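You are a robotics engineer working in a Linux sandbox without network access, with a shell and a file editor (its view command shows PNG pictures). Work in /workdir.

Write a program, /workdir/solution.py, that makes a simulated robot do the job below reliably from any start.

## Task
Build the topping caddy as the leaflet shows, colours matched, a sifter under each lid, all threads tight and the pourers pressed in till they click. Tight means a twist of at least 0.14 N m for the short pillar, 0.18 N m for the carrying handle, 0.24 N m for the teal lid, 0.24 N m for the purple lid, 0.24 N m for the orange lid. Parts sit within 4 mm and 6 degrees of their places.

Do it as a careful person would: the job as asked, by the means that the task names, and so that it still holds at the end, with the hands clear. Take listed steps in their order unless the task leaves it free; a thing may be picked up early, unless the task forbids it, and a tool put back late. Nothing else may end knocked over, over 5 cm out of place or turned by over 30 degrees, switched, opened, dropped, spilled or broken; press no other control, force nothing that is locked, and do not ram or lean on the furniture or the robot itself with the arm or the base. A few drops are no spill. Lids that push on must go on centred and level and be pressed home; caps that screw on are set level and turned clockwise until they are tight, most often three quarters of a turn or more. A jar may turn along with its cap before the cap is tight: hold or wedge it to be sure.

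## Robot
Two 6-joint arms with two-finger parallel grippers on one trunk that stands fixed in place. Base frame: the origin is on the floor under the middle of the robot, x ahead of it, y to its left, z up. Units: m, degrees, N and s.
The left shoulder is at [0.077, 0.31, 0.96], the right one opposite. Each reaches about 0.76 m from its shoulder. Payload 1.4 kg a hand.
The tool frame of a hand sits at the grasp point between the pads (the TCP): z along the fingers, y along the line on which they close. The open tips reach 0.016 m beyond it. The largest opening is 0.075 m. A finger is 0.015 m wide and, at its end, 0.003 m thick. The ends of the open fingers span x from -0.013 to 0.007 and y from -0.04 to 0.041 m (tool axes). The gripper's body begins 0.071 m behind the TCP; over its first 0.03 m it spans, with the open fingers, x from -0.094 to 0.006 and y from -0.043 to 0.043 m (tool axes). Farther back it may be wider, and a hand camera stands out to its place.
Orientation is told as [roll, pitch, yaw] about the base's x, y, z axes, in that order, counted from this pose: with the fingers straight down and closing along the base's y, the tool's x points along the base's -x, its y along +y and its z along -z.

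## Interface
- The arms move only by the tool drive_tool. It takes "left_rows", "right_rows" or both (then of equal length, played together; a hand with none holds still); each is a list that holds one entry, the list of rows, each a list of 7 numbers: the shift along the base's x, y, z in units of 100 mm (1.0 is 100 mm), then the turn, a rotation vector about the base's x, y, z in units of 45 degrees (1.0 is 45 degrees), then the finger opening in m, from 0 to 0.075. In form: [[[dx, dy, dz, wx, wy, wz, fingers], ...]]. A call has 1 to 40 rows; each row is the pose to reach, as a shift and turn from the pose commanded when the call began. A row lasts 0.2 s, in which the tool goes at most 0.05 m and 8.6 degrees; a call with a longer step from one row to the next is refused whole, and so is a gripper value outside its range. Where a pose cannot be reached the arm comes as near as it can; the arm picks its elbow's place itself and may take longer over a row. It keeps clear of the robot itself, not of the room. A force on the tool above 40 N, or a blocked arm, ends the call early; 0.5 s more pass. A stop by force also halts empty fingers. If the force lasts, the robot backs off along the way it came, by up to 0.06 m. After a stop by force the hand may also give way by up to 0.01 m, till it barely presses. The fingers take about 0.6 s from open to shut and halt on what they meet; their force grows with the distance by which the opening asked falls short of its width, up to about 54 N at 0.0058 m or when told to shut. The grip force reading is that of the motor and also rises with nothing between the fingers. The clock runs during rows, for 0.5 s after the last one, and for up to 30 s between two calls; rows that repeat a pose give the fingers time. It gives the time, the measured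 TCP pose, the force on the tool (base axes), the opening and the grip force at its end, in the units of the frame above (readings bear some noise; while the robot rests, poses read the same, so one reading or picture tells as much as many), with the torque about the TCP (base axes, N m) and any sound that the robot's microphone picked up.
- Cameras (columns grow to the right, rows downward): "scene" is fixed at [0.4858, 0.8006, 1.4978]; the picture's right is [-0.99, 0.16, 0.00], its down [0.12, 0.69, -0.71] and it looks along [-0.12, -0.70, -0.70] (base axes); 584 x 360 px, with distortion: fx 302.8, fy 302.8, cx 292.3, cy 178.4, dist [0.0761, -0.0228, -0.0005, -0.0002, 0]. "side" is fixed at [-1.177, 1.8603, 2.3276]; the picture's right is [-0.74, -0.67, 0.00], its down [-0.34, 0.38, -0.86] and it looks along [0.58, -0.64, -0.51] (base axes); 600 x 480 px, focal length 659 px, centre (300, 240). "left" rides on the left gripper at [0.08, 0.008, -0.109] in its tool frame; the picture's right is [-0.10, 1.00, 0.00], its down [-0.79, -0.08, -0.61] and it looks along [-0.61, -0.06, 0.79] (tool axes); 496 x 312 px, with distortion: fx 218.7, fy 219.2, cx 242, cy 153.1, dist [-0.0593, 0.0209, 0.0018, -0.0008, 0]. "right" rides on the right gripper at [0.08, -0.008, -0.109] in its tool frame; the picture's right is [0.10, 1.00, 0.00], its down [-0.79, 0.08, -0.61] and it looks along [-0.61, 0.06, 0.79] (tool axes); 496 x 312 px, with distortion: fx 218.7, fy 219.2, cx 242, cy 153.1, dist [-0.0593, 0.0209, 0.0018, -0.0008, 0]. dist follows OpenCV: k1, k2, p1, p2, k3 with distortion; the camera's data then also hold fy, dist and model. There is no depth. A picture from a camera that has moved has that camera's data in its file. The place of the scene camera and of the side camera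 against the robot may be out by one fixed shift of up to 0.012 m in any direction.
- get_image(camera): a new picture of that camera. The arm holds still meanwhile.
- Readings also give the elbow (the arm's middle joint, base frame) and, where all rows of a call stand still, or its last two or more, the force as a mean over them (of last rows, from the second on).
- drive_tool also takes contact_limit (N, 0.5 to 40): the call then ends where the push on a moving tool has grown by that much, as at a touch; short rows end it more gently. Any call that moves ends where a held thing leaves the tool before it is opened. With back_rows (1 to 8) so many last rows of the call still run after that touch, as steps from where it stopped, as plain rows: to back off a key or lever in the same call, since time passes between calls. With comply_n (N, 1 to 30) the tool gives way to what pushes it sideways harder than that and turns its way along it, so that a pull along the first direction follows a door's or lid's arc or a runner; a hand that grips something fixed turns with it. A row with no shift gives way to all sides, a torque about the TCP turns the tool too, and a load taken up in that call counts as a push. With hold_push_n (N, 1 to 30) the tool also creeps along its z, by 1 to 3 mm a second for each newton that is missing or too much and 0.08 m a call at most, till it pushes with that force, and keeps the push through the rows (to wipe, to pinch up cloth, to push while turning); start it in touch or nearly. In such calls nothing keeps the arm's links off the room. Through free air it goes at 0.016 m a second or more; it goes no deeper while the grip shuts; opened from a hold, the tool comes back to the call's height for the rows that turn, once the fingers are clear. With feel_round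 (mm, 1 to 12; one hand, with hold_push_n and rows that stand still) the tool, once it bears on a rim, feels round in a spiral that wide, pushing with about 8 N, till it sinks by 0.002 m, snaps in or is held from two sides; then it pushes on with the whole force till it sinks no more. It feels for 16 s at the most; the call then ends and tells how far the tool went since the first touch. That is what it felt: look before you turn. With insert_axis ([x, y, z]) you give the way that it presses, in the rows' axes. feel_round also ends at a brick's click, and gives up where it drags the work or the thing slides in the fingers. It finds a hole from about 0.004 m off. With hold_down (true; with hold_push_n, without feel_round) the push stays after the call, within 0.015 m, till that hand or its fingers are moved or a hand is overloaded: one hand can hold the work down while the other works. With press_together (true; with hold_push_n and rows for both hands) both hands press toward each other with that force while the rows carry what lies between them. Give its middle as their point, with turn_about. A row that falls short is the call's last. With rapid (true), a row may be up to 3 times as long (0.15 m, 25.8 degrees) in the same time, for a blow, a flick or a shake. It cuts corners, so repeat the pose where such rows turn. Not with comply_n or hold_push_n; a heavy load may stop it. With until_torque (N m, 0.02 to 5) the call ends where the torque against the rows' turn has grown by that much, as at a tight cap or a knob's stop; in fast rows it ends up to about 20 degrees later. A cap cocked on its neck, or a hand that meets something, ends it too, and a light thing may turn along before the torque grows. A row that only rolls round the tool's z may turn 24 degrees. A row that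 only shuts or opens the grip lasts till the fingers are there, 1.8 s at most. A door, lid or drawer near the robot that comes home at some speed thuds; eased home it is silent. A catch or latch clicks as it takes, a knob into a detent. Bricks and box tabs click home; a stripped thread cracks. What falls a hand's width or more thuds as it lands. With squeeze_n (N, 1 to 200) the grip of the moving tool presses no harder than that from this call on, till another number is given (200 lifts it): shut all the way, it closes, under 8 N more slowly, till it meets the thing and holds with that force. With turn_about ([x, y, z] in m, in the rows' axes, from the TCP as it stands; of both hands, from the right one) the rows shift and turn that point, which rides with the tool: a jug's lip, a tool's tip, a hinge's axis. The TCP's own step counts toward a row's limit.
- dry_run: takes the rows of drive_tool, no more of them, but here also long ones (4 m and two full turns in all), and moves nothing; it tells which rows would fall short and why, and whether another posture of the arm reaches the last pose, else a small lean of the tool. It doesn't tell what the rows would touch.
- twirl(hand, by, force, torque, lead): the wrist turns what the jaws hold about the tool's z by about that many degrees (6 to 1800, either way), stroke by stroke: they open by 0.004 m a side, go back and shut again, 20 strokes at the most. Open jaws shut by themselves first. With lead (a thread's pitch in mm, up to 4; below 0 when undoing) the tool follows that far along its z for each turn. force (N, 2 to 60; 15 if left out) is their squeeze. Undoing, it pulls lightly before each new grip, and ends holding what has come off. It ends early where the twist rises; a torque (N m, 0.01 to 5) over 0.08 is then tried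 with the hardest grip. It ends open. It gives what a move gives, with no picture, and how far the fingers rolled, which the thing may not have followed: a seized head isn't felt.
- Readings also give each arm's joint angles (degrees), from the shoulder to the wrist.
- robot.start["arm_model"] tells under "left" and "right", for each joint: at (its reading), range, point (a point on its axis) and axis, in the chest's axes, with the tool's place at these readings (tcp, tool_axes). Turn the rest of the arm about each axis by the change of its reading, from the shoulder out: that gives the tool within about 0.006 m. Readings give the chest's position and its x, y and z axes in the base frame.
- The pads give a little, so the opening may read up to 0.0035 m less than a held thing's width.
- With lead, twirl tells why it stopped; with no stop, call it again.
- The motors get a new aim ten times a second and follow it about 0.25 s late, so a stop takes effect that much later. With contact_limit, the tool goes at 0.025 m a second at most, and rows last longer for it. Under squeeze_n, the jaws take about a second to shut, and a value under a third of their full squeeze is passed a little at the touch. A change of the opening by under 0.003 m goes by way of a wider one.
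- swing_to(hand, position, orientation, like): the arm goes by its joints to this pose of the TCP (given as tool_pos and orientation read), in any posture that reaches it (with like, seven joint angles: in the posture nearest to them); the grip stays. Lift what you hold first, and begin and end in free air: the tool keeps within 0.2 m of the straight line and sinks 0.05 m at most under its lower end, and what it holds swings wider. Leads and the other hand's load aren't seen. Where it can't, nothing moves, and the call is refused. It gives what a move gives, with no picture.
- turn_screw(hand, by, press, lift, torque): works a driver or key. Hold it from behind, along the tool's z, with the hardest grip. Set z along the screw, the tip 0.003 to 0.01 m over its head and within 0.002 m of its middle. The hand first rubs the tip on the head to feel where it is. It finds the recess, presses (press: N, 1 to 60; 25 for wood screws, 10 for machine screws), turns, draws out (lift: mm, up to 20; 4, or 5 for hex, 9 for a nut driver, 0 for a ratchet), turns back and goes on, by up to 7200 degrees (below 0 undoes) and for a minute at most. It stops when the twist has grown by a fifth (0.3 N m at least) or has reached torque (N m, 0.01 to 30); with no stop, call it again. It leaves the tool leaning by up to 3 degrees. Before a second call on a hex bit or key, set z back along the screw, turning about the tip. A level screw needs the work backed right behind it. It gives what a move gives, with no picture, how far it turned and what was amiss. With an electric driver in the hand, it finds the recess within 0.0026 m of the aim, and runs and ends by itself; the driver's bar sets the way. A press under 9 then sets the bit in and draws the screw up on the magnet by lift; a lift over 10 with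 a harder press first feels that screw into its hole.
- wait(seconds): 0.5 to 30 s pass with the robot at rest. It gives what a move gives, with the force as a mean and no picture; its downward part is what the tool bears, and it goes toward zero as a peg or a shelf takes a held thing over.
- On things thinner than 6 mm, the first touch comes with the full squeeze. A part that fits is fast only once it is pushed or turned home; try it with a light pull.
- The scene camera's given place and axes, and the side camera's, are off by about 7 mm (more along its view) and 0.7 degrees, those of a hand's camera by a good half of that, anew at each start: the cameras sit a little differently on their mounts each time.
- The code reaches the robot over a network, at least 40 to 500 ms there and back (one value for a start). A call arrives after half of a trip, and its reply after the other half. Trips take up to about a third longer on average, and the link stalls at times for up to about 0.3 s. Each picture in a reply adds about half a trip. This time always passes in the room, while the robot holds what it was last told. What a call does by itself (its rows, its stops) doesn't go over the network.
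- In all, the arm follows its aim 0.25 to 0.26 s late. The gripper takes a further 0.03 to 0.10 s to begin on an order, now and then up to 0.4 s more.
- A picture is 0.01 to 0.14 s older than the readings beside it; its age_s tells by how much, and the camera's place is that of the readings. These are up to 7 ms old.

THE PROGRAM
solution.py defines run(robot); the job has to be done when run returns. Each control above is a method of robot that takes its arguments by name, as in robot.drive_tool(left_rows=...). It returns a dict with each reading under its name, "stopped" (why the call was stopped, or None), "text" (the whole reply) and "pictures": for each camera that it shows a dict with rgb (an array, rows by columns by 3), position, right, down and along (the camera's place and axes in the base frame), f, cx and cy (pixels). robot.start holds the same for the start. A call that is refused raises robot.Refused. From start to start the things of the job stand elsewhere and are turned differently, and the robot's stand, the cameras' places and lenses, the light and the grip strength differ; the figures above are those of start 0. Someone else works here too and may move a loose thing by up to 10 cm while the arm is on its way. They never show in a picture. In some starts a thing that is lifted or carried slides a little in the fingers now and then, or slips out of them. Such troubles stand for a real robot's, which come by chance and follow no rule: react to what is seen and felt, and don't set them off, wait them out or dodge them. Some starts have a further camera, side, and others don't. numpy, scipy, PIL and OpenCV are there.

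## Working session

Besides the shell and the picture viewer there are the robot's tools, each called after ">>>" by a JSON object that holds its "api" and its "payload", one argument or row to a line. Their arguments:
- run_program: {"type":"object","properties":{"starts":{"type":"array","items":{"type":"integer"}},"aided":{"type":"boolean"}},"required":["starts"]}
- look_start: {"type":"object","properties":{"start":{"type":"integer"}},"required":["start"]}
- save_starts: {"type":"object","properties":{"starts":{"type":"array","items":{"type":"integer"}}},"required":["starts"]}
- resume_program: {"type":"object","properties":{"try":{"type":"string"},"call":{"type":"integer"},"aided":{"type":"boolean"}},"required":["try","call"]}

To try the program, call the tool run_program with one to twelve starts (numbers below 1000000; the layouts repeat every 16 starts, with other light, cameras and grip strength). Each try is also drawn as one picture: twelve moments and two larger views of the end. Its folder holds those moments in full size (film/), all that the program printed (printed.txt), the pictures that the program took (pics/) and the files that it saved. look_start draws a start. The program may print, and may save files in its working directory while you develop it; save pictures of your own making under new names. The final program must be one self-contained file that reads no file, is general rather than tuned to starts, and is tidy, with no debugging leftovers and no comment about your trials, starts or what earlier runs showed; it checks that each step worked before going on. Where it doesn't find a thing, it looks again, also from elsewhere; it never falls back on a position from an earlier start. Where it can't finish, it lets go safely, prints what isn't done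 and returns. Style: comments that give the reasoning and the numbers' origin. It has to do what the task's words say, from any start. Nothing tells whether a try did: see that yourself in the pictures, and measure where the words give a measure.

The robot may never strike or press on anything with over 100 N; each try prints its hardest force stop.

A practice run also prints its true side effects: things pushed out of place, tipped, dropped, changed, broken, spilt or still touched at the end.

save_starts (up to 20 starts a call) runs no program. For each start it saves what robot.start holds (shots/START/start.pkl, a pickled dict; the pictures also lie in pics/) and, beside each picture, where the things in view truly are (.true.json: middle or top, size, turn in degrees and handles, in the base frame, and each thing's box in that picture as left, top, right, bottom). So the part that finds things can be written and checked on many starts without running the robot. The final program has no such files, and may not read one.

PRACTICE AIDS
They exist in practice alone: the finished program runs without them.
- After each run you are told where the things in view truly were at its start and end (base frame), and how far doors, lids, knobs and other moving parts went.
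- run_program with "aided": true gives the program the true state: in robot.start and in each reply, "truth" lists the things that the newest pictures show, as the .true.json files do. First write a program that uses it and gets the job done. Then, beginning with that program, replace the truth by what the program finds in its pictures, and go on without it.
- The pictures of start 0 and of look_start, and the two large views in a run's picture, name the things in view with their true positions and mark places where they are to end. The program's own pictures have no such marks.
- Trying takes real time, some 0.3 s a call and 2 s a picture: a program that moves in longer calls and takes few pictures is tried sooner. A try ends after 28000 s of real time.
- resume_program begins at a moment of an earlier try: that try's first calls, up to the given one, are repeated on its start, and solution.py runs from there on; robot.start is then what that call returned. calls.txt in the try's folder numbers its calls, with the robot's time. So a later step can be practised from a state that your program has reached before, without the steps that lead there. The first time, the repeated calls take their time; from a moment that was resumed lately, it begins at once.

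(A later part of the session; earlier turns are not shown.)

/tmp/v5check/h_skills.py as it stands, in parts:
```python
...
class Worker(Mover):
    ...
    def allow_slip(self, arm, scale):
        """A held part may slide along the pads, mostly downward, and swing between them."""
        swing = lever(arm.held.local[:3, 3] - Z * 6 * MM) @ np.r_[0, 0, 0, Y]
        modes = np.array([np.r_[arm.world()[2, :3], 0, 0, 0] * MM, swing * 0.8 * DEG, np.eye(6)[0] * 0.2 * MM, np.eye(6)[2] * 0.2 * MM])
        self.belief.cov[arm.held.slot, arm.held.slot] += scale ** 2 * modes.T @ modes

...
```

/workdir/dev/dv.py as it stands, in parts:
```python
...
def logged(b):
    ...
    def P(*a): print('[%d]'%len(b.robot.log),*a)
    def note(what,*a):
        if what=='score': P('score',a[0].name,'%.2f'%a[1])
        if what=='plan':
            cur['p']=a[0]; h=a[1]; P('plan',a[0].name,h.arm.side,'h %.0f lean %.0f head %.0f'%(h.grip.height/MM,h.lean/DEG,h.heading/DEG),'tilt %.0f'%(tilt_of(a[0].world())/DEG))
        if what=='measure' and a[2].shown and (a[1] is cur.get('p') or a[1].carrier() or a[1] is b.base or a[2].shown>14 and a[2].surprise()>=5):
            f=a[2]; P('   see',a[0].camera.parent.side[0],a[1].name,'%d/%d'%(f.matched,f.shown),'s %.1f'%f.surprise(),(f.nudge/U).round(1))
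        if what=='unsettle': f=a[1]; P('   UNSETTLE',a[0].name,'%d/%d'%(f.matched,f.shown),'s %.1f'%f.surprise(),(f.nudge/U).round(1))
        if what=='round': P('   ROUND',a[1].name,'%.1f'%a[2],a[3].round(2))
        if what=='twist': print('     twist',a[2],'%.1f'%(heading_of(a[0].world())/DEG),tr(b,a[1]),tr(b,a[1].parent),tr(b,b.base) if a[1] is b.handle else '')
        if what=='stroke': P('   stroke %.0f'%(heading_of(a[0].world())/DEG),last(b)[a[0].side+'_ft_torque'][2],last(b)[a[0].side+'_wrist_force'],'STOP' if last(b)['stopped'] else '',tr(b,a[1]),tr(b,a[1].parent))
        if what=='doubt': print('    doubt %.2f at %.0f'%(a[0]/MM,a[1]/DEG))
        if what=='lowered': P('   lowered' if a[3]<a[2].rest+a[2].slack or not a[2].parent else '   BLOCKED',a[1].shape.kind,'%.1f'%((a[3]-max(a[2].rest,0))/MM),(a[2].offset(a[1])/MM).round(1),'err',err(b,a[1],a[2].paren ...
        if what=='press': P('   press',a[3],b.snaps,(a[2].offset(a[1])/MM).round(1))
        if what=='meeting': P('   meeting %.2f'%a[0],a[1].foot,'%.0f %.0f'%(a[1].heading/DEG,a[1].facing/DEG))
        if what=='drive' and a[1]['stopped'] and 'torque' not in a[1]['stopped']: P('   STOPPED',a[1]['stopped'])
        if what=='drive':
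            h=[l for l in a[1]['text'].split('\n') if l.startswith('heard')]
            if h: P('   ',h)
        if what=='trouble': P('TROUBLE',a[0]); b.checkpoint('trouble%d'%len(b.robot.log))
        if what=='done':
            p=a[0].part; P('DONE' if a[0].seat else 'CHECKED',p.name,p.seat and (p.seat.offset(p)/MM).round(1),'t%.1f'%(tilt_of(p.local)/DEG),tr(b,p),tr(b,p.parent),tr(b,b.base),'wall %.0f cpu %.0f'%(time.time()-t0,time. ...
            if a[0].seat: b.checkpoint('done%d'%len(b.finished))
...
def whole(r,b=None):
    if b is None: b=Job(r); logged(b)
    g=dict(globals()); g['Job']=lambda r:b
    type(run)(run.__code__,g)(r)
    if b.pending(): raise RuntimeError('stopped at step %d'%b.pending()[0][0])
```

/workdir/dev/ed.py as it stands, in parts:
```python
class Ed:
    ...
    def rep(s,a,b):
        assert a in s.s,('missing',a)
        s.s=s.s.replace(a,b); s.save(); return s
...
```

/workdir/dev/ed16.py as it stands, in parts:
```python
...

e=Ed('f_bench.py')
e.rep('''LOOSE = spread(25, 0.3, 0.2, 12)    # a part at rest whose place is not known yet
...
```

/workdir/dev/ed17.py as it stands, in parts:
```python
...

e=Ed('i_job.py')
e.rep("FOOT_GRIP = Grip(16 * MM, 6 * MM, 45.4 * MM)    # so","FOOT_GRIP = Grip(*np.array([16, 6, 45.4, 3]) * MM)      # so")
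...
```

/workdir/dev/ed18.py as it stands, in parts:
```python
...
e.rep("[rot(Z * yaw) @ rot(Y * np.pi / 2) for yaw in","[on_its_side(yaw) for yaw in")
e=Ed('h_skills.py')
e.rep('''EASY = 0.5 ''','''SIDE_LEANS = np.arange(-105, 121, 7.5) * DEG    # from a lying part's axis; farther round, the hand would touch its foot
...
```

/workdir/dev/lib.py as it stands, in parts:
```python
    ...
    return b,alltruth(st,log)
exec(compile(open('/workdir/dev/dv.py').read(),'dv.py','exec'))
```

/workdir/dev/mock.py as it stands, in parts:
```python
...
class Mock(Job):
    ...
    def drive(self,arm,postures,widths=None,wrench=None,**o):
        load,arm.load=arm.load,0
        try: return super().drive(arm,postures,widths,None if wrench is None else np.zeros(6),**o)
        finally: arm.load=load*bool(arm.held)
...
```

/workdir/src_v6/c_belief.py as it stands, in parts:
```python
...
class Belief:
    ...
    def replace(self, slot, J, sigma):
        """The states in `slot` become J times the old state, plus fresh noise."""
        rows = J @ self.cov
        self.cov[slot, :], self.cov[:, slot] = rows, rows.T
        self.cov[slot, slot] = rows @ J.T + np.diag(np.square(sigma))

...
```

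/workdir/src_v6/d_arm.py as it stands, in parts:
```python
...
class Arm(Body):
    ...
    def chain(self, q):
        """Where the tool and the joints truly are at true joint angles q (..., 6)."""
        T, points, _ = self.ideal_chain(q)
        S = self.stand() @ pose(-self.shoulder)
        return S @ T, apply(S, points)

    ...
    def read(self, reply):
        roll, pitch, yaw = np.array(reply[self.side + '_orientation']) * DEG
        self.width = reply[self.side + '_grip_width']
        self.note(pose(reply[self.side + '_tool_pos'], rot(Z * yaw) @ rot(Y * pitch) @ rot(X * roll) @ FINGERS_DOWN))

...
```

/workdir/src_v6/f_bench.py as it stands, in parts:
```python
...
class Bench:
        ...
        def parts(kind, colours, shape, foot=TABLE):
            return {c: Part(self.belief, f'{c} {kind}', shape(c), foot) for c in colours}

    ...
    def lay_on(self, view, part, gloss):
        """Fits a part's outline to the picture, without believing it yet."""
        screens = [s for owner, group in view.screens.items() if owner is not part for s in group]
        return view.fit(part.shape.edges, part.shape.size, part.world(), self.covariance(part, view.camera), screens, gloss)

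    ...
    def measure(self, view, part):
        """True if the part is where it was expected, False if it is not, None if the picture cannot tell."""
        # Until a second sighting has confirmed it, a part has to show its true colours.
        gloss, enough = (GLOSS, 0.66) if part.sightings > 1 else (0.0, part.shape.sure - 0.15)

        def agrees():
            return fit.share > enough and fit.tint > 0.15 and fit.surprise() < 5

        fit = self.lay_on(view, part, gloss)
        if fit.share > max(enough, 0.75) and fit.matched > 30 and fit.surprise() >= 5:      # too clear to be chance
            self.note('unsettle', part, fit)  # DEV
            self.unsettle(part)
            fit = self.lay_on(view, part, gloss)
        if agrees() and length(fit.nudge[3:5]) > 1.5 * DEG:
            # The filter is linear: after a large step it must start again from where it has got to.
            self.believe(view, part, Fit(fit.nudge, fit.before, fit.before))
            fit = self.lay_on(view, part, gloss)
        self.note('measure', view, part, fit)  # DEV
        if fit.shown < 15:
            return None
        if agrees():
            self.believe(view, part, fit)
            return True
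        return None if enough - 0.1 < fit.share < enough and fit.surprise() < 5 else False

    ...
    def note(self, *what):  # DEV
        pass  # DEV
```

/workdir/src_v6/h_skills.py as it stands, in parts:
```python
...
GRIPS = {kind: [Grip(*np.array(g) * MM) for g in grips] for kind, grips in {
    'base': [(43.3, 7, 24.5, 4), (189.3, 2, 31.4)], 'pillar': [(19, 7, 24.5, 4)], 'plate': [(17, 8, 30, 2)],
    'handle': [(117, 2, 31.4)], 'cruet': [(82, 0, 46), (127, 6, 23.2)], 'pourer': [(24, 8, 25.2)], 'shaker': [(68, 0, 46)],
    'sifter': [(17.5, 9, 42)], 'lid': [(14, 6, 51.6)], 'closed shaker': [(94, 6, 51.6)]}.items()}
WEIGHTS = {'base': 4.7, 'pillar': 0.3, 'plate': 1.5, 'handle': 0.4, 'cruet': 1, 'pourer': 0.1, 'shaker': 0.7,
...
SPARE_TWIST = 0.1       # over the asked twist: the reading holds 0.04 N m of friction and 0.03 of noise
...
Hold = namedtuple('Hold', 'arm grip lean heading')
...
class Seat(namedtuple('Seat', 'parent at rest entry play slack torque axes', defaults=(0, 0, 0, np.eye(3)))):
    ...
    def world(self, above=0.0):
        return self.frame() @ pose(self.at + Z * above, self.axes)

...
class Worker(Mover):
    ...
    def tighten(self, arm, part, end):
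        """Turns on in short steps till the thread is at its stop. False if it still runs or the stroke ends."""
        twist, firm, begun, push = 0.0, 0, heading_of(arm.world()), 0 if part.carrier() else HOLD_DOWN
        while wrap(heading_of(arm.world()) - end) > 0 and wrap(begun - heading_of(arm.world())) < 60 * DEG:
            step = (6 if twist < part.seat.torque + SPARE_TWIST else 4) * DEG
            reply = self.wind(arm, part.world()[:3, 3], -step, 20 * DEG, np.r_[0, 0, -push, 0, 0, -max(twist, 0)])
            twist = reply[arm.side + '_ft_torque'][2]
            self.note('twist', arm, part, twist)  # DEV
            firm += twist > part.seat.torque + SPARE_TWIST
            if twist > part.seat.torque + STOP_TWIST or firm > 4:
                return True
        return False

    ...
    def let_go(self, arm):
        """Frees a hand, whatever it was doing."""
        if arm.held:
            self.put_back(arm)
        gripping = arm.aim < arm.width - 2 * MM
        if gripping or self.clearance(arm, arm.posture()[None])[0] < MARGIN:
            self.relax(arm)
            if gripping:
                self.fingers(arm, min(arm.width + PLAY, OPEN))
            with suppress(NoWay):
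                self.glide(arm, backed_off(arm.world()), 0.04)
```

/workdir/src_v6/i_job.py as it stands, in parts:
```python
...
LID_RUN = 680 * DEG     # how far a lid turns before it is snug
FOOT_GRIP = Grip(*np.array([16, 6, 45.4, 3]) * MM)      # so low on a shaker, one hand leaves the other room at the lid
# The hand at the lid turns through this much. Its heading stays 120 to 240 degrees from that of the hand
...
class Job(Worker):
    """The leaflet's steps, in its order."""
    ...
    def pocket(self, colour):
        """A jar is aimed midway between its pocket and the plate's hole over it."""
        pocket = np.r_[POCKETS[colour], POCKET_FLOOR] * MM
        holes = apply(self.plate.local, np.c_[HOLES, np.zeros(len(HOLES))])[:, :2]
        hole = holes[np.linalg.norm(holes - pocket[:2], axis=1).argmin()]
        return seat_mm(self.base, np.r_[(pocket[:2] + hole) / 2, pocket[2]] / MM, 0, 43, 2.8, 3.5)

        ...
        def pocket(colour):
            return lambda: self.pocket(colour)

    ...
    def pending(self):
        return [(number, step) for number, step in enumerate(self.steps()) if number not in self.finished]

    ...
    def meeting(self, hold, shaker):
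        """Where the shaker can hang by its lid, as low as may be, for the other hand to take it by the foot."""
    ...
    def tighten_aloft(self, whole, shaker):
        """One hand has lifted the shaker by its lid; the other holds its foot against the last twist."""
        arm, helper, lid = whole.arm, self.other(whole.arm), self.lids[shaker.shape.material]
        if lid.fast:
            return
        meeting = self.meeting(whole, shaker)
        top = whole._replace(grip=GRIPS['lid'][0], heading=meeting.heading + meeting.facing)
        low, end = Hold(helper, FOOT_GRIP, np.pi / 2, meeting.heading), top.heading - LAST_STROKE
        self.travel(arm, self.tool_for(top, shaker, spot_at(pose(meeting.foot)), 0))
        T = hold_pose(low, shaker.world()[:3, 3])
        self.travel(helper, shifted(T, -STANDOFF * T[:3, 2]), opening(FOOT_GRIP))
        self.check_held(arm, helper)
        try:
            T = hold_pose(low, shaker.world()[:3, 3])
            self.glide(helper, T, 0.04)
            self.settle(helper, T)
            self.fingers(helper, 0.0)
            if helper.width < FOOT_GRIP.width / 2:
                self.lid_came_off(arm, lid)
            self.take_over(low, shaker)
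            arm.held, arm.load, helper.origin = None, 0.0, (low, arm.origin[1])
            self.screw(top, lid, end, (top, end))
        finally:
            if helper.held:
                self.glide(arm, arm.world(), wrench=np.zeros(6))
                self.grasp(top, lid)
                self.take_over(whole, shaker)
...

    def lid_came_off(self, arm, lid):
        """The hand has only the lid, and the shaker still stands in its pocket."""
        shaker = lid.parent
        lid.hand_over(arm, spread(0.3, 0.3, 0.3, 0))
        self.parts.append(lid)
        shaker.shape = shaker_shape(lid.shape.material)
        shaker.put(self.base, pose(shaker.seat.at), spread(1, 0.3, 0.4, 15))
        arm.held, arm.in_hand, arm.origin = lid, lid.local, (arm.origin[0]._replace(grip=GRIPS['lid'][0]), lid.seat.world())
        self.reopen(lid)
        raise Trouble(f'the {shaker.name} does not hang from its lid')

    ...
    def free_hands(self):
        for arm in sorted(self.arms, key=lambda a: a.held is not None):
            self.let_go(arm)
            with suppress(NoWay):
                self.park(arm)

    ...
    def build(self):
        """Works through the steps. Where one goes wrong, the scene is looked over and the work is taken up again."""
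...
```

```bash
cd /workdir/dev; cat ed.py; cat > ed19.py <<'E'
from ed import Ed
Ed('f_bench.py').rep('''        fit = self.lay_on(view, part, gloss)
        if fit.share > max(enough, 0.75) and''','''        fit = self.lay_on(view, part, gloss)
        if part.parent in self.arms and 0 < fit.share < 0.9:
            # The sides of a part that has slid down in the fingers still agree, so that has to be tried as well.
            unslid = self.belief.cov.copy()
            part.parent.allow_slip(10)
            if (slid := self.lay_on(view, part, gloss)).share > fit.share + 0.1:
                self.note('slid', part, fit, slid)  # DEV
                fit = slid
            else:
                self.belief.cov = unslid
        if fit.share > max(enough, 0.75) and''')
Ed('h_skills.py').rep("'closed shaker': [(94, 6, 51.6)]","'closed shaker': [(86, 6, 51.6)]")
Ed('h_skills.py').rep("gripping = arm.aim < arm.width - 2 * MM","gripping = arm.aim == 0")
Ed('i_job.py').rep("np.array([16, 6, 45.4, 3])","np.array([14, 6, 45.4, 3])")
Ed('i_job.py').rep("""        top = whole._replace(grip=GRIPS['lid'][0], heading=meeting.heading + meeting.facing)
""","""        top = Hold(arm, whole.grip._replace(height=whole.grip.height - lid.seat.at[2]), whole.lean, meeting.heading + meeting.facing)
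""")
Ed('i_job.py').rep("self.lid_came_off(arm, lid)","self.lid_came_off(top, lid)")
Ed('i_job.py').rep('''    def lid_came_off(self, arm, lid):
        """The hand has only the lid, and the shaker still stands in its pocket."""
        shaker = lid.parent
''','''    def lid_came_off(self, hold, lid):
        """The hand has only the lid, and the shaker still stands in its pocket."""
        arm, shaker = hold.arm, lid.parent
''')
Ed('i_job.py').rep("(arm.origin[0]._replace(grip=GRIPS['lid'][0]), lid.seat.world())","(arm.origin[0]._replace(grip=hold.grip), lid.seat.world())")
E
PYTHONPATH=. python3 ed19.py; python3 - <<'E'
p='/workdir/dev/dv.py'; s=open(p).read()
s=s.replace("        if what=='round':","        if what=='slid': P('   SLID',a[0].name,'%.2f %.2f'%(a[1].share,a[2].share),(a[2].nudge/U).round(1))\n        if what=='round':")
open(p,'w').write(s)
E
grep -n "checkpoint" ../runs/037_start55/log.txt | sed -n '1,8p;30,42p'; sed -n '/DONE purple lid/,/DONE purple shaker/p' ../runs/037_start55/log.txt | cut -c1-150
```

```text
class Ed:
    def __init__(s,f): s.f='/workdir/src/'+f; s.s=open(s.f).read()
    def rep(s,a,b):
        assert a in s.s,('missing',a)
        s.s=s.s.replace(a,b); s.save(); return s
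    def cut(s,a,b,new):
        i=s.s.index(a); j=s.s.index(b,i+1) if b else len(s.s); s.s=s.s[:i]+new+s.s[j:]; s.save(); return s
    def save(s): open(s.f,'w').write(s.s)
8:## checkpoint survey call 36 t=59.4
19:## checkpoint pillar_in call 57 t=102.7
38:## checkpoint done1 call 120 t=289.1
53:## checkpoint plate_in call 157 t=346.1
57:## checkpoint done2 call 161 t=349.6
67:## checkpoint handle_in call 178 t=382.8
87:## checkpoint done3 call 243 t=569.0
99:## checkpoint red_cruet_in call 270 t=631.3
246:## checkpoint sifter_3_in call 509 t=1042.6
250:## checkpoint done15 call 513 t=1046.1
258:## checkpoint purple_lid_in call 526 t=1070.9
267:## checkpoint done17 call 561 t=1159.2
282:## checkpoint purple_shaker_in call 600 t=1233.6
285:## checkpoint done18 call 604 t=1237.1
294:## checkpoint orange_lid_in call 617 t=1261.3
301:## checkpoint done20 call 642 t=1331.5
314:## checkpoint orange_shaker_in call 681 t=1397.7
318:## checkpoint done21 call 685 t=1401.0
327:## checkpoint teal_lid_in call 701 t=1432.5
339:## checkpoint done23 call 746 t=1532.5
354:## checkpoint teal_shaker_in call 788 t=1601.2
[561] DONE purple lid [-0. -0.  0.] t0.0 ? [380  25 796] -27.0 0 [429  12 757] -102.0 0 wall 1106 cpu 64
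## checkpoint done17 call 561 t=1159.2
[561] score purple shaker 0.98
[561] plan purple shaker left h 94 lean 45 head -18 tilt 0
[563]    see l purple shaker 81/96 s 2.0 [ 1.4  0.6 -1.4  0.4  0.  -0. ]
[573]    meeting 1.00 [0.33 0.04 0.96] 90 220
[576]    see r purple shaker 103/107 s 1.4 [ 0.1 -1.  -0.3 -0.8  0.2 -0.5]
[579]    stroke -52 -0.07 [0.0, 0.0, -0.2] STOP ? [ 331   42 1005] -59.0 0
     twist 0.31 -55.3 ? [ 337   42 1005] -61.0 1 
     twist 0.53 -59.4 ? [ 340   41 1004] -62.0 1 
[587]    see r purple shaker 94/106 s 1.9 [ 1.3 -2.6  0.1 -1.  -0.1 -0.8]
[590]    see l purple shaker 106/120 s 0.7 [-1.2  0.6  0.9  0.1  0.4  0.2]
    doubt 0.93 at 157
[593]    BLOCKED closed shaker 40.7 [ 0.4  0.1 40.7] err [-4 2 5]t2 F [-3.2, 1.0, 4.4]
[598]    BLOCKED closed shaker 8.6 [-1.8 -1.6  8.6] err [-3 2 5]t1 F [-3.8, 1.5, 5.4]
[600]    lowered closed shaker -0.8 [-1.  -2.3 -0.8] err [-3 1 5]t1 F [-1.2, 1.2, 2.9]
## checkpoint purple_shaker_in call 600 t=1233.6
[604]    see l purple shaker 84/100 s 3.0 [ 1.2  2.3 -0.8  0.7  0.3 -0. ]
[604] DONE purple shaker [-2.3 -0.  -0.1] t0.4 [380  24 796] -22.0 0 [429  12 757] -102.0 0 [429  12 757] -102.0 0 wall 1213 cpu 68
```

```bash
cd /workdir/dev; PYTHONPATH=. python3 - <<'E'
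from ed import Ed
Ed('i_job.py')
Ed('h_skills.py').rep("step = (6 if twist < part.seat.torque + SPARE_TWIST else 4) * DEG","step = (5 if twist < part.seat.torque + SPARE_TWIST else 3.5) * DEG")
E
cat > x6.py <<'E'
# practice only: lets heavy parts fall on their way, to exercise the recovery
def experiment(r):
    b=Job(r); logged(b); rng=np.random.default_rng(int(r.start['left_tool_pos'][0]*1e4)+int(r.start['right_tool_pos'][1]*-1e4)); dropped=set(); drive=Job.drive
    PROB={'pillar':.3,'plate':.2,'handle':.3,'cruet':.3,'shaker':.35,'closed shaker':.35,'base':.1}
    def sab(s,arm,postures,widths=None,wrench=None,**o):
        p=arm.held
        if p and sys._getframe(1).f_code.co_name=='travel' and (p,p.shape.kind) not in dropped:
            dropped.add((p,p.shape.kind))
            if rng.random()<PROB.get(p.shape.kind,0):
                k=int(rng.integers(1,len(postures)-1)); postures=(list(postures)+[postures[-1]]*3)[:k+3]; postures+=[postures[-1]]*5
                widths=np.zeros(len(postures)); widths[k:k+3]=min(arm.width+.012,OPEN); at=arm.chain(postures[k])[0][:3,3]
                try: return drive(s,arm,postures,widths,wrench,**o)
                finally: print('[%d] DROP'%len(r.log),p.name,p.shape.kind,'from',at,'->',tr(b,p))
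        return drive(s,arm,postures,widths,wrench,**o)
    Job.drive=sab; globals()['TRIES']=3
    while b.pending():
        try: b.build()
        except Trouble as x:
            lost=[p for p in b.parts if not p.known] or [b.pending()[0][1].part]
            print('[%d] FATAL'%len(r.log),x,[(p.name,tr(b,p)) for p in lost])
            if any(p in(b.base,b.pillar,b.plate) for p in lost): break
            with suppress(Trouble): b.free_hands()
            for p in lost:
                gone=[p]+[q for jars,tops in((b.cruets,b.pourers),(b.shakers,b.lids),(b.shakers,dict(zip(('purple','orange','teal'),b.sifters)))) for c in jars if jars[c] is p for q in [tops[c]]]
                b.finished|={n for n,s in b.pending() if s.part in gone}
                if not p.known and p in b.parts: b.parts.remove(p)
    b.free_hands()
E
python3 mk.py x6.py; python3 mock.py 0 5 9 | tail -4
```

```text
1 pillar 35; BASE43 2 plate 77; 3 handle 115; 4 red cruet 137; 5 green cruet 156; 6 yellow cruet 178; 7 red pourer 195; 8 green pourer 215; 9 yellow pourer 235; 10 purple shaker 259; 11 orange shaker 282; 12 teal shaker 305; 13 sifter 1 325; 14 sifter 2 344; 15 sifter 3 363; R5,0.56,0.20,0.37 17 purple lid 423; 18 purple shaker 475; 20 orange lid 521; 21 orange shaker 574; 23 teal lid 620; 24 teal shaker 668; the caddy is built
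65s
1 pillar 37; BASE43 2 plate 79; 3 handle 117; 4 red cruet 140; 5 green cruet 162; 6 yellow cruet 184; 7 red pourer 205; 8 green pourer 225; 9 yellow pourer 245; 10 purple shaker 268; 11 orange shaker 291; 12 teal shaker 314; 13 sifter 1 334; 14 sifter 2 354; 15 sifter 3 373; 17 purple lid 429; 18 purple shaker 481; 20 orange lid 527; 21 orange shaker 575; 23 teal lid 621; 24 teal shaker 674; the caddy is built
43s
```

>>> {"api": "run_program", "payload": {
  "starts": [65,66,67,68,69,70,71,72,73,74,75,76],
  "aided": true
}}

```text
start 65: the program ran to its end; ended at 4885 s after 2560 calls; force stops 0; side effects: cd sifter1 on the floor; cd shaker2 on the floor; cd lid2 on the floor; cd shaker0 is still touched; cd shaker1 is still touched; cd lid1 is still touched; picture: runs/038_start65/film.png
truly, at the start (base frame, m): caddy base middle [0.513, 0.073, 0.757], turned -94.0 degrees; guard plate middle [0.595, 0.353, 0.751], turned -102.0 degrees; green cruet middle [0.616, -0.225, 0.807], turned -117.0 degrees; red cruet middle [0.632, -0.351, 0.807], turned -82.0 degrees; yellow cruet middle [0.673, -0.06, 0.807], turned -86.0 degrees; teal shaker middle [0.43, 0.373, 0.784], turned -73.0 degrees; sifter insert middle [0.336, 0.276, 0.749], turned -91.0 degrees; purple shaker middle [0.428, 0.464, 0.784], turned -95.0 degrees; sifter insert middle [0.345, 0.343, 0.749], turned -82.0 degrees; orange shaker middle [0.418, 0.255, 0.784], turned -80.0 degrees; sifter insert middle [0.354, 0.454, 0.749], turned -67.0 degrees; short pillar middle [0.432, -0.108, 0.768], turned -56.0 degrees; carrying handle middle [0.535, -0.32, 0.813], turned -90.0 degrees; green pourer middle [0.535, -0.26, 0.776], turned -90.0 degrees; red pourer middle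 [0.535, -0.14, 0.776], turned -90.0 degrees; yellow pourer middle [0.535, -0.2, 0.776], turned -90.0 degrees
truly, at the end (base frame, m): caddy base middle [0.43, -0.016, 0.757], turned -107.0 degrees; guard plate middle [0.431, -0.016, 0.801], turned -107.0 degrees; green cruet middle [0.502, 0.043, 0.819], turned -42.0 degrees; red cruet middle [0.478, -0.032, 0.819], turned 92.0 degrees; yellow cruet middle [0.456, -0.106, 0.819], turned -82.0 degrees; teal shaker middle [0.402, 0.072, 0.855], turned -6.0 degrees; sifter insert middle [0.056, 0.097, 0.165], turned 73.0 degrees; purple shaker middle [0.013, 0.109, 0.165], turned 74.0 degrees; sifter insert middle [0.224, 0.525, 0.009], turned -2.0 degrees; orange shaker middle [0.287, -0.055, 0.025], turned -12.0 degrees; sifter insert middle [0.367, 0.461, 0.749], turned -66.0 degrees; short pillar middle [0.43, -0.016, 0.793], turned -41.0 degrees; carrying handle middle [0.43, -0.016, 0.879], turned -48.0 degrees; green pourer middle [0.502, 0.043, 0.903], turned -57.0 degrees; red pourer middle [0.478, -0.032, 0.903], turned -106.0 degrees; yellow pourer middle [0.456, -0.106, 0.903], turned -76.0 degrees
AttributeError("'NoneType' object has no attribute 'at'")

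start 66: the program ran to its end; ended at 375 s after 166 calls; force stops 0; side effects: none; picture: runs/038_start66/film.png
truly, at the start (base frame, m): caddy base middle [0.498, 0.074, 0.757], turned -106.0 degrees; guard plate middle [0.595, 0.382, 0.751], turned -89.0 degrees; green cruet middle [0.635, -0.225, 0.807], turned -134.0 degrees; red cruet middle [0.733, -0.268, 0.807], turned -112.0 degrees; yellow cruet middle [0.622, -0.125, 0.807], turned -127.0 degrees; teal shaker middle [0.454, 0.342, 0.784], turned -66.0 degrees; sifter insert middle [0.347, 0.252, 0.749], turned -101.0 degrees; purple shaker middle [0.455, 0.497, 0.784], turned -71.0 degrees; sifter insert middle [0.346, 0.35, 0.749], turned -58.0 degrees; orange shaker middle [0.423, 0.265, 0.784], turned -69.0 degrees; sifter insert middle [0.373, 0.464, 0.749], turned -47.0 degrees; short pillar middle [0.331, -0.119, 0.768], turned -54.0 degrees; carrying handle middle [0.535, -0.32, 0.813], turned -90.0 degrees; green pourer middle [0.535, -0.26, 0.776], turned -90.0 degrees; red pourer middle [0.535, -0.14, 0.776], turned -90.0 degrees; yellow pourer middle [0.535, -0.2, 0.776], turned -90.0 degrees
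truly, at the end (base frame, m): caddy base middle [0.436, 0.019, 0.757], turned -103.0 degrees; guard plate middle [0.595, 0.382, 0.751], turned -89.0 degrees; green cruet middle [0.635, -0.225, 0.807], turned -134.0 degrees; red cruet middle [0.733, -0.268, 0.807], turned -112.0 degrees; yellow cruet middle [0.622, -0.125, 0.807], turned -127.0 degrees; teal shaker middle [0.454, 0.342, 0.784], turned -66.0 degrees; sifter insert middle [0.347, 0.252, 0.749], turned -101.0 degrees; purple shaker middle [0.455, 0.497, 0.784], turned -71.0 degrees; sifter insert middle [0.346, 0.35, 0.749], turned -58.0 degrees; orange shaker middle [0.423, 0.265, 0.784], turned -69.0 degrees; sifter insert middle [0.373, 0.464, 0.749], turned -47.0 degrees; short pillar middle [0.436, 0.019, 0.793], turned -40.0 degrees; carrying handle middle [0.535, -0.32, 0.813], turned -90.0 degrees; green pourer middle [0.535, -0.26, 0.776], turned -90.0 degrees; red pourer middle [0.535, -0.14, 0.776], turned -90.0 degrees; yellow pourer middle [0.535, -0.2, 0.776], turned -90.0 degrees
ok

start 67: the program ran to its end; ended at 2223 s after 1088 calls; force stops 0; side effects: cd sifter0 on the floor; cd shaker1 on the floor; cd lid1 on the floor; picture: runs/038_start67/film.png
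truly, at the start (base frame, m): caddy base middle [0.544, 0.056, 0.757], turned -96.0 degrees; guard plate middle [0.605, 0.382, 0.751], turned -102.0 degrees; green cruet middle [0.719, -0.193, 0.807], turned -79.0 degrees; red cruet middle [0.686, -0.305, 0.807], turned -125.0 degrees; yellow cruet middle [0.641, -0.134, 0.807], turned -110.0 degrees; teal shaker middle [0.427, 0.346, 0.784], turned -64.0 degrees; sifter insert middle [0.381, 0.177, 0.749], turned -104.0 degrees; purple shaker middle [0.431, 0.43, 0.784], turned -56.0 degrees; sifter insert middle [0.353, 0.35, 0.749], turned -70.0 degrees; orange shaker middle [0.44, 0.252, 0.784], turned -34.0 degrees; sifter insert middle [0.352, 0.443, 0.749], turned -52.0 degrees; short pillar middle [0.363, -0.129, 0.768], turned -117.0 degrees; carrying handle middle [0.535, -0.32, 0.813], turned -90.0 degrees; green pourer middle [0.535, -0.26, 0.776], turned -90.0 degrees; red pourer middle [0.535, -0.14, 0.776], turned -90.0 degrees; yellow pourer middle [0.535, -0.2, 0.776], turned -90.0 degrees
truly, at the end (base frame, m): caddy base middle [0.422, 0.009, 0.757], turned -99.0 degrees; guard plate middle [0.422, 0.008, 0.801], turned -99.0 degrees; green cruet middle [0.484, 0.077, 0.819], turned -77.0 degrees; red cruet middle [0.564, 0.085, 0.764], turned 171.0 degrees; yellow cruet middle [0.46, -0.077, 0.819], turned -97.0 degrees; teal shaker middle [0.384, 0.093, 0.796], turned 58.0 degrees; sifter insert middle [0.354, 0.121, 0.025], turned -160.0 degrees; purple shaker middle [0.397, 0.135, 0.025], turned -74.0 degrees; sifter insert middle [0.358, -0.059, 0.841], turned -83.0 degrees; orange shaker middle [0.358, -0.06, 0.796], turned 28.0 degrees; sifter insert middle [0.383, 0.093, 0.841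], turned -16.0 degrees; short pillar middle [0.422, 0.009, 0.793], turned -65.0 degrees; carrying handle middle [0.422, 0.009, 0.879], turned -36.0 degrees; green pourer middle [0.484, 0.077, 0.903], turned -55.0 degrees; red pourer middle [0.535, -0.14, 0.776], turned -49.0 degrees; yellow pourer middle [0.46, -0.077, 0.903], turned -73.0 degrees
ok

start 68: the program ran to its end; ended at 2946 s after 1134 calls; force stops 0; side effects: none; picture: runs/038_start68/film.png
truly, at the start (base frame, m): caddy base middle [0.478, 0.076, 0.757], turned -89.0 degrees; guard plate middle [0.604, 0.366, 0.751], turned -95.0 degrees; green cruet middle [0.628, -0.234, 0.807], turned -107.0 degrees; red cruet middle [0.746, -0.199, 0.807], turned -98.0 degrees; yellow cruet middle [0.67, -0.054, 0.807], turned -109.0 degrees; teal shaker middle [0.443, 0.371, 0.784], turned -62.0 degrees; sifter insert middle [0.341, 0.209, 0.749], turned -100.0 degrees; purple shaker middle [0.431, 0.472, 0.784], turned -62.0 degrees; sifter insert middle [0.359, 0.339, 0.749], turned -62.0 degrees; orange shaker middle [0.428, 0.249, 0.784], turned -69.0 degrees; sifter insert middle [0.343, 0.42, 0.749], turned -61.0 degrees; short pillar middle [0.371, -0.129, 0.768], turned -57.0 degrees; carrying handle middle [0.535, -0.32, 0.813], turned -90.0 degrees; green pourer middle [0.535, -0.26, 0.776], turned -90.0 degrees; red pourer middle [0.535, -0.14, 0.776], turned -90.0 degrees; yellow pourer middle [0.535, -0.2, 0.776], turned -90.0 degrees
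truly, at the end (base frame, m): caddy base middle [0.422, -0.019, 0.757], turned -103.0 degrees; guard plate middle [0.423, -0.018, 0.801], turned -103.0 degrees; green cruet middle [0.54, -0.102, 0.783], turned -85.0 degrees; red cruet middle [0.473, -0.029, 0.819], turned 26.0 degrees; yellow cruet middle [0.455, -0.107, 0.819], turned -109.0 degrees; teal shaker middle [0.39, 0.067, 0.796], turned 46.0 degrees; sifter insert middle [0.372, -0.008, 0.841], turned 54.0 degrees; purple shaker middle [0.373, -0.009, 0.796], turned 77.0 degrees; sifter insert middle [0.355, -0.082, 0.841], turned -102.0 degrees; orange shaker middle [0.355, -0.082, 0.796], turned -29.0 degrees; sifter insert middle [0.389, 0.067, 0.841], turned -63.0 degrees; short pillar middle [0.422, -0.019, 0.793], turned -43.0 degrees; carrying handle middle [0.422, -0.019, 0.879], turned -68.0 degrees; green pourer middle [0.535, -0.26, 0.776], turned -90.0 degrees; red pourer middle [0.536, -0.141, 0.776], turned -102.0 degrees; yellow pourer middle [0.455, -0.107, 0.903], turned -75.0 degrees
ok

start 69: the program ran to its end; ended at 2172 s after 1073 calls; force stops 0; side effects: cd sifter0 on the floor; cd shaker1 on the floor; cd lid1 on the floor; picture: runs/038_start69/film.png
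truly, at the start (base frame, m): caddy base middle [0.552, 0.107, 0.757], turned -94.0 degrees; guard plate middle [0.593, 0.452, 0.751], turned -83.0 degrees; green cruet middle [0.61, -0.173, 0.807], turned -95.0 degrees; red cruet middle [0.675, -0.268, 0.807], turned -104.0 degrees; yellow cruet middle [0.637, -0.089, 0.807], turned -102.0 degrees; teal shaker middle [0.446, 0.388, 0.784], turned -85.0 degrees; sifter insert middle [0.465, 0.282, 0.749], turned -90.0 degrees; purple shaker middle [0.441, 0.506, 0.784], turned -57.0 degrees; sifter insert middle [0.404, 0.317, 0.749], turned -91.0 degrees; orange shaker middle [0.398, 0.214, 0.784], turned -86.0 degrees; sifter insert middle [0.351, 0.468, 0.749], turned -32.0 degrees; short pillar middle [0.475, -0.064, 0.768], turned -82.0 degrees; carrying handle middle [0.535, -0.27, 0.813], turned -90.0 degrees; green pourer middle [0.535, -0.21, 0.776], turned -90.0 degrees; red pourer middle [0.535, -0.09, 0.776], turned -90.0 degrees; yellow pourer middle [0.535, -0.15, 0.776], turned -90.0 degrees
truly, at the end (base frame, m): caddy base middle [0.422, 0.019, 0.757], turned -102.0 degrees; guard plate middle [0.423, 0.019, 0.801], turned -102.0 degrees; green cruet middle [0.489, 0.083, 0.819], turned -62.0 degrees; red cruet middle [0.472, 0.009, 0.819], turned 4.0 degrees; yellow cruet middle [0.621, 0.03, 0.764], turned 174.0 degrees; teal shaker middle [0.388, 0.106, 0.796], turned -45.0 degrees; sifter insert middle [0.378, -0.013, 0.025], turned -76.0 degrees; purple shaker middle [0.336, -0.027, 0.025], turned -74.0 degrees; sifter insert middle [0.354, -0.047, 0.841], turned -141.0 degrees; orange shaker middle [0.355, -0.047, 0.796], turned -34.0 degrees; sifter insert middle [0.388, 0.105,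 0.841], turned -39.0 degrees; short pillar middle [0.422, 0.019, 0.793], turned -65.0 degrees; carrying handle middle [0.422, 0.019, 0.879], turned -42.0 degrees; green pourer middle [0.489, 0.083, 0.903], turned -60.0 degrees; red pourer middle [0.472, 0.009, 0.903], turned -78.0 degrees; yellow pourer middle [0.535, -0.15, 0.776], turned -90.0 degrees
ok

start 70: the program ran to its end; ended at 4551 s after 2576 calls; force stops 0; side effects: cd shaker0 is still touched; picture: runs/038_start70/film.png
truly, at the start (base frame, m): caddy base middle [0.509, 0.08, 0.757], turned -94.0 degrees; guard plate middle [0.615, 0.353, 0.751], turned -100.0 degrees; green cruet middle [0.634, -0.236, 0.807], turned -87.0 degrees; red cruet middle [0.604, -0.367, 0.807], turned -145.0 degrees; yellow cruet middle [0.66, -0.137, 0.807], turned -86.0 degrees; teal shaker middle [0.438, 0.367, 0.784], turned -47.0 degrees; sifter insert middle [0.376, 0.258, 0.749], turned -102.0 degrees; purple shaker middle [0.43, 0.476, 0.784], turned -67.0 degrees; sifter insert middle [0.344, 0.335, 0.749], turned -65.0 degrees; orange shaker middle [0.452, 0.271, 0.784], turned -61.0 degrees; sifter insert middle [0.345, 0.464, 0.749], turned -60.0 degrees; short pillar middle [0.421, -0.101, 0.768], turned -58.0 degrees; carrying handle middle [0.535, -0.32, 0.813], turned -90.0 degrees; green pourer middle [0.535, -0.26, 0.776], turned -90.0 degrees; red pourer middle [0.535, -0.14, 0.776], turned -90.0 degrees; yellow pourer middle [0.535, -0.2, 0.776], turned -90.0 degrees
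truly, at the end (base frame, m): caddy base middle [0.427, -0.008, 0.757], turned -103.0 degrees; guard plate middle [0.427, -0.009, 0.801], turned -103.0 degrees; green cruet middle [0.494, 0.055, 0.819], turned -9.0 degrees; red cruet middle [0.477, -0.02, 0.819], turned 23.0 degrees; yellow cruet middle [0.459, -0.097, 0.819], turned -75.0 degrees; teal shaker middle [0.396, 0.078, 0.803], turned -172.0 degrees; sifter insert middle [0.358, 0.326, 0.749], turned -117.0 degrees; purple shaker middle [0.376, 0.004, 0.796], turned 8.0 degrees; sifter insert middle [0.377, 0.005, 0.841], turned 24.0 degrees; orange shaker middle [0.359, -0.074, 0.796], turned -91.0 degrees; sifter insert middle [0.358, 0.473, 0.749], turned -57.0 degrees; short pillar middle [0.427, -0.008, 0.793], turned -11.0 degrees; carrying handle middle [0.427, -0.008, 0.879], turned -33.0 degrees; green pourer middle [0.494, 0.055, 0.903], turned -56.0 degrees; red pourer middle [0.477, -0.02, 0.903], turned -98.0 degrees; yellow pourer middle [0.459, -0.097, 0.903], turned -75.0 degrees
Trouble('there is nowhere to put the teal shaker down')

start 71: the program ran to its end; ended at 2301 s after 1121 calls; force stops 0; side effects: cd sifter0 on the floor; picture: runs/038_start71/film.png
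truly, at the start (base frame, m): caddy base middle [0.544, 0.068, 0.757], turned -107.0 degrees; guard plate middle [0.624, 0.365, 0.751], turned -88.0 degrees; green cruet middle [0.617, -0.211, 0.807], turned -108.0 degrees; red cruet middle [0.632, -0.334, 0.807], turned -95.0 degrees; yellow cruet middle [0.647, -0.129, 0.807], turned -108.0 degrees; teal shaker middle [0.458, 0.353, 0.784], turned -95.0 degrees; sifter insert middle [0.349, 0.22, 0.749], turned -73.0 degrees; purple shaker middle [0.463, 0.426, 0.784], turned -75.0 degrees; sifter insert middle [0.345, 0.304, 0.749], turned -67.0 degrees; orange shaker middle [0.438, 0.278, 0.784], turned -52.0 degrees; sifter insert middle [0.37, 0.443, 0.749], turned -28.0 degrees; short pillar middle [0.366, -0.156, 0.768], turned -59.0 degrees; carrying handle middle [0.535, -0.32, 0.813], turned -90.0 degrees; green pourer middle [0.535, -0.26, 0.776], turned -90.0 degrees; red pourer middle [0.535, -0.14, 0.776], turned -90.0 degrees; yellow pourer middle [0.535, -0.2, 0.776], turned -90.0 degrees
truly, at the end (base frame, m): caddy base middle [0.429, 0.011, 0.757], turned -103.0 degrees; guard plate middle [0.429, 0.012, 0.801], turned -103.0 degrees; green cruet middle [0.496, 0.075, 0.819], turned -34.0 degrees; red cruet middle [0.478, 0.0, 0.819], turned 63.0 degrees; yellow cruet middle [0.641, -0.033, 0.764], turned 119.0 degrees; teal shaker middle [0.397, 0.099, 0.796], turned 31.0 degrees; sifter insert middle [-4.817, 1.717, 0.021], turned 11.0 degrees; purple shaker middle [0.38, 0.023, 0.796], turned -161.0 degrees; sifter insert middle [0.397, 0.1, 0.841], turned -16.0 degrees; orange shaker middle [0.362, -0.053, 0.796], turned -47.0 degrees; sifter insert middle [0.363, -0.053, 0.841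], turned -94.0 degrees; short pillar middle [0.429, 0.011, 0.793], turned 0.0 degrees; carrying handle middle [0.429, 0.011, 0.879], turned -30.0 degrees; green pourer middle [0.496, 0.075, 0.903], turned -55.0 degrees; red pourer middle [0.478, 0.0, 0.903], turned -43.0 degrees; yellow pourer middle [0.535, -0.2, 0.776], turned -90.0 degrees
ok

start 72: the program ran to its end; ended at 2685 s after 1123 calls; force stops 0; side effects: cd shaker2 on the floor; picture: runs/038_start72/film.png
truly, at the start (base frame, m): caddy base middle [0.494, 0.07, 0.757], turned -110.0 degrees; guard plate middle [0.578, 0.355, 0.751], turned -87.0 degrees; green cruet middle [0.684, -0.219, 0.807], turned -134.0 degrees; red cruet middle [0.649, -0.297, 0.807], turned -107.0 degrees; yellow cruet middle [0.645, -0.127, 0.807], turned -106.0 degrees; teal shaker middle [0.446, 0.375, 0.784], turned -90.0 degrees; sifter insert middle [0.345, 0.254, 0.749], turned -99.0 degrees; purple shaker middle [0.43, 0.45, 0.784], turned -70.0 degrees; sifter insert middle [0.349, 0.324, 0.749], turned -47.0 degrees; orange shaker middle [0.435, 0.286, 0.784], turned -73.0 degrees; sifter insert middle [0.353, 0.436, 0.749], turned -33.0 degrees; short pillar middle [0.436, -0.101, 0.768], turned -96.0 degrees; carrying handle middle [0.535, -0.32, 0.813], turned -90.0 degrees; green pourer middle [0.535, -0.26, 0.776], turned -90.0 degrees; red pourer middle [0.535, -0.14, 0.776], turned -90.0 degrees; yellow pourer middle [0.535, -0.2, 0.776], turned -90.0 degrees
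truly, at the end (base frame, m): caddy base middle [0.421, -0.034, 0.757], turned -103.0 degrees; guard plate middle [0.421, -0.035, 0.801], turned -103.0 degrees; green cruet middle [0.648, 0.008, 0.763], turned 91.0 degrees; red cruet middle [0.472, -0.046, 0.819], turned 51.0 degrees; yellow cruet middle [0.633, -0.103, 0.764], turned 37.0 degrees; teal shaker middle [0.39, 0.054, 0.796], turned 56.0 degrees; sifter insert middle [0.39, 0.054, 0.841], turned -7.0 degrees; purple shaker middle [0.362, -0.02, 0.839], turned -38.0 degrees; sifter insert middle [0.384, -0.03, 0.877], turned -27.0 degrees; orange shaker middle [0.293, -0.152, 0.024], turned -121.0 degrees; sifter insert middle [0.353, 0.436, 0.749], turned -33.0 degrees; carrying handle middle [0.421, -0.034, 0.879], turned -39.0 degrees; green pourer middle [0.535, -0.26, 0.776], turned -90.0 degrees; red pourer middle [0.472, -0.046, 0.903], turned -88.0 degrees; yellow pourer middle [0.535, -0.2, 0.776], turned -90.0 degrees; teal lid middle [0.39, 0.054, 0.842], turned -50.0 degrees
ok

start 73: the program ran to its end; ended at 3631 s after 1615 calls; force stops 0; side effects: cd shaker0 on the floor; cd lid0 on the floor; cd shaker1 on the floor; cd sifter2 on the floor; picture: runs/038_start73/film.png
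truly, at the start (base frame, m): caddy base middle [0.543, 0.012, 0.757], turned -87.0 degrees; guard plate middle [0.625, 0.279, 0.751], turned -85.0 degrees; green cruet middle [0.608, -0.256, 0.807], turned -98.0 degrees; red cruet middle [0.605, -0.368, 0.807], turned -107.0 degrees; yellow cruet middle [0.665, -0.17, 0.807], turned -136.0 degrees; teal shaker middle [0.48, 0.309, 0.784], turned -88.0 degrees; sifter insert middle [0.336, 0.092, 0.749], turned -85.0 degrees; purple shaker middle [0.461, 0.379, 0.784], turned -85.0 degrees; sifter insert middle [0.345, 0.192, 0.749], turned -54.0 degrees; orange shaker middle [0.438, 0.225, 0.784], turned -58.0 degrees; sifter insert middle [0.375, 0.352, 0.749], turned -57.0 degrees; short pillar middle [0.41, -0.104, 0.768], turned -72.0 degrees; carrying handle middle [0.535, -0.37, 0.813], turned -90.0 degrees; green pourer middle [0.535, -0.31, 0.776], turned -90.0 degrees; red pourer middle [0.535, -0.19, 0.776], turned -90.0 degrees; yellow pourer middle [0.535, -0.25, 0.776], turned -90.0 degrees
truly, at the end (base frame, m): caddy base middle [0.437, -0.03, 0.757], turned -107.0 degrees; guard plate middle [0.437, -0.03, 0.801], turned -107.0 degrees; green cruet middle [0.672, -0.045, 0.764], turned -66.0 degrees; red cruet middle [0.622, -0.37, 0.811], turned -107.0 degrees; yellow cruet middle [0.463, -0.12, 0.819], turned -124.0 degrees; sifter insert middle [0.363, 0.135, 0.749], turned -83.0 degrees; purple shaker middle [0.317, 0.656, 0.044], turned 169.0 degrees; sifter insert middle [0.365, -0.091, 0.841], turned -34.0 degrees; orange shaker middle [0.365, -0.091, 0.796], turned 29.0 degrees; sifter insert middle [0.323, 0.494, 0.026], turned 40.0 degrees; short pillar middle [0.437, -0.03,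 0.793], turned -19.0 degrees; carrying handle middle [0.568, -0.367, 0.811], turned -79.0 degrees; green pourer middle [0.535, -0.31, 0.776], turned -90.0 degrees; red pourer middle [0.535, -0.19, 0.776], turned -90.0 degrees; yellow pourer middle [0.463, -0.12, 0.903], turned -73.0 degrees; teal lid middle [0.323, 0.495, 0.026], turned -130.0 degrees
ok

start 74: the program ran to its end; ended at 564 s after 196 calls; force stops 0; side effects: none; picture: runs/038_start74/film.png
truly, at the start (base frame, m): caddy base middle [0.534, 0.025, 0.757], turned -102.0 degrees; guard plate middle [0.62, 0.331, 0.751], turned -71.0 degrees; green cruet middle [0.63, -0.276, 0.807], turned -123.0 degrees; red cruet middle [0.725, -0.362, 0.807], turned -109.0 degrees; yellow cruet middle [0.657, -0.159, 0.807], turned -108.0 degrees; teal shaker middle [0.433, 0.305, 0.784], turned -67.0 degrees; sifter insert middle [0.349, 0.191, 0.749], turned -96.0 degrees; purple shaker middle [0.452, 0.439, 0.784], turned -95.0 degrees; sifter insert middle [0.358, 0.266, 0.749], turned -97.0 degrees; orange shaker middle [0.42, 0.2, 0.784], turned -82.0 degrees; sifter insert middle [0.364, 0.419, 0.749], turned -52.0 degrees; short pillar middle [0.363, -0.127, 0.768], turned -76.0 degrees; carrying handle middle [0.535, -0.37, 0.813], turned -90.0 degrees; green pourer middle [0.535, -0.31, 0.776], turned -90.0 degrees; red pourer middle [0.535, -0.19, 0.776], turned -90.0 degrees; yellow pourer middle [0.535, -0.25, 0.776], turned -90.0 degrees
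truly, at the end (base frame, m): caddy base middle [0.534, 0.025, 0.757], turned -102.0 degrees; guard plate middle [0.62, 0.331, 0.751], turned -71.0 degrees; green cruet middle [0.63, -0.276, 0.807], turned -123.0 degrees; red cruet middle [0.725, -0.362, 0.807], turned -109.0 degrees; yellow cruet middle [0.657, -0.159, 0.807], turned -108.0 degrees; teal shaker middle [0.433, 0.305, 0.784], turned -67.0 degrees; sifter insert middle [0.349, 0.191, 0.749], turned -96.0 degrees; purple shaker middle [0.452, 0.439, 0.784], turned -95.0 degrees; sifter insert middle [0.358, 0.266, 0.749], turned -97.0 degrees; orange shaker middle [0.42, 0.2, 0.784], turned -82.0 degrees; sifter insert middle [0.364, 0.419, 0.749], turned -52.0 degrees; short pillar middle [0.445, -0.03, 0.777], turned 21.0 degrees; carrying handle middle [0.535, -0.37, 0.813], turned -90.0 degrees; green pourer middle [0.535, -0.31, 0.776], turned -90.0 degrees; red pourer middle [0.535, -0.19, 0.776], turned -90.0 degrees; yellow pourer middle [0.535, -0.25, 0.776], turned -90.0 degrees
ok

start 75: the program ran to its end; ended at 950 s after 422 calls; force stops 0; side effects: none; picture: runs/038_start75/film.png
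truly, at the start (base frame, m): caddy base middle [0.506, 0.072, 0.757], turned -99.0 degrees; guard plate middle [0.586, 0.386, 0.751], turned -81.0 degrees; green cruet middle [0.632, -0.233, 0.807], turned -100.0 degrees; red cruet middle [0.756, -0.21, 0.807], turned -140.0 degrees; yellow cruet middle [0.674, -0.041, 0.807], turned -120.0 degrees; teal shaker middle [0.431, 0.337, 0.784], turned -76.0 degrees; sifter insert middle [0.329, 0.248, 0.749], turned -87.0 degrees; purple shaker middle [0.431, 0.461, 0.784], turned -74.0 degrees; sifter insert middle [0.349, 0.332, 0.749], turned -56.0 degrees; orange shaker middle [0.43, 0.26, 0.784], turned -64.0 degrees; sifter insert middle [0.354, 0.434, 0.749], turned -46.0 degrees; short pillar middle [0.412, -0.1, 0.768], turned -78.0 degrees; carrying handle middle [0.535, -0.32, 0.813], turned -90.0 degrees; green pourer middle [0.535, -0.26, 0.776], turned -90.0 degrees; red pourer middle [0.535, -0.14, 0.776], turned -90.0 degrees; yellow pourer middle [0.535, -0.2, 0.776], turned -90.0 degrees
truly, at the end (base frame, m): caddy base middle [0.427, -0.025, 0.757], turned -107.0 degrees; guard plate middle [0.519, 0.091, 0.776], turned -96.0 degrees; green cruet middle [0.632, -0.233, 0.807], turned -100.0 degrees; red cruet middle [0.756, -0.21, 0.807], turned -140.0 degrees; yellow cruet middle [0.674, -0.041, 0.807], turned -120.0 degrees; teal shaker middle [0.431, 0.337, 0.784], turned -76.0 degrees; sifter insert middle [0.329, 0.248, 0.749], turned -87.0 degrees; purple shaker middle [0.431, 0.461, 0.784], turned -74.0 degrees; sifter insert middle [0.349, 0.332, 0.749], turned -56.0 degrees; orange shaker middle [0.43, 0.26, 0.784], turned -64.0 degrees; sifter insert middle [0.354, 0.434, 0.749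], turned -46.0 degrees; short pillar middle [0.427, -0.025, 0.793], turned -27.0 degrees; carrying handle middle [0.535, -0.32, 0.813], turned -90.0 degrees; green pourer middle [0.535, -0.26, 0.776], turned -90.0 degrees; red pourer middle [0.535, -0.14, 0.776], turned -90.0 degrees; yellow pourer middle [0.535, -0.2, 0.776], turned -90.0 degrees
ok

start 76: the program ran to its end; ended at 2668 s after 1157 calls; force stops 0; side effects: none; picture: runs/038_start76/film.png
truly, at the start (base frame, m): caddy base middle [0.476, 0.074, 0.757], turned -79.0 degrees; guard plate middle [0.575, 0.355, 0.751], turned -88.0 degrees; green cruet middle [0.639, -0.204, 0.807], turned -124.0 degrees; red cruet middle [0.707, -0.306, 0.807], turned -125.0 degrees; yellow cruet middle [0.684, -0.114, 0.807], turned -142.0 degrees; teal shaker middle [0.44, 0.376, 0.784], turned -77.0 degrees; sifter insert middle [0.345, 0.263, 0.749], turned -101.0 degrees; purple shaker middle [0.429, 0.454, 0.784], turned -72.0 degrees; sifter insert middle [0.361, 0.357, 0.749], turned -81.0 degrees; orange shaker middle [0.432, 0.26, 0.784], turned -63.0 degrees; sifter insert middle [0.353, 0.43, 0.749], turned -50.0 degrees; short pillar middle [0.351, -0.155, 0.768], turned -70.0 degrees; carrying handle middle [0.535, -0.32, 0.813], turned -90.0 degrees; green pourer middle [0.535, -0.26, 0.776], turned -90.0 degrees; red pourer middle [0.535, -0.14, 0.776], turned -90.0 degrees; yellow pourer middle [0.535, -0.2, 0.776], turned -90.0 degrees
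truly, at the end (base frame, m): caddy base middle [0.434, 0.044, 0.757], turned -101.0 degrees; guard plate middle [0.434, 0.043, 0.801], turned -101.0 degrees; green cruet middle [0.5, 0.11, 0.819], turned -83.0 degrees; red cruet middle [0.484, 0.033, 0.819], turned -164.0 degrees; yellow cruet middle [0.913, -0.205, 0.764], turned 179.0 degrees; teal shaker middle [0.399, 0.129, 0.796], turned 73.0 degrees; sifter insert middle [0.384, 0.052, 0.841], turned 47.0 degrees; purple shaker middle [0.384, 0.053, 0.796], turned 89.0 degrees; sifter insert middle [0.366, -0.022, 0.841], turned -22.0 degrees; orange shaker middle [0.367, -0.023, 0.796], turned 71.0 degrees; sifter insert middle [0.399, 0.13, 0.841], turned 7.0 degrees; short pillar middle [0.434, 0.044, 0.793], turned -52.0 degrees; carrying handle middle [0.434, 0.044, 0.879], turned -23.0 degrees; green pourer middle [0.5, 0.11, 0.903], turned -160.0 degrees; red pourer middle [0.484, 0.033, 0.903], turned -3.0 degrees; yellow pourer middle [0.535, -0.201, 0.776], turned -116.0 degrees
ok
```

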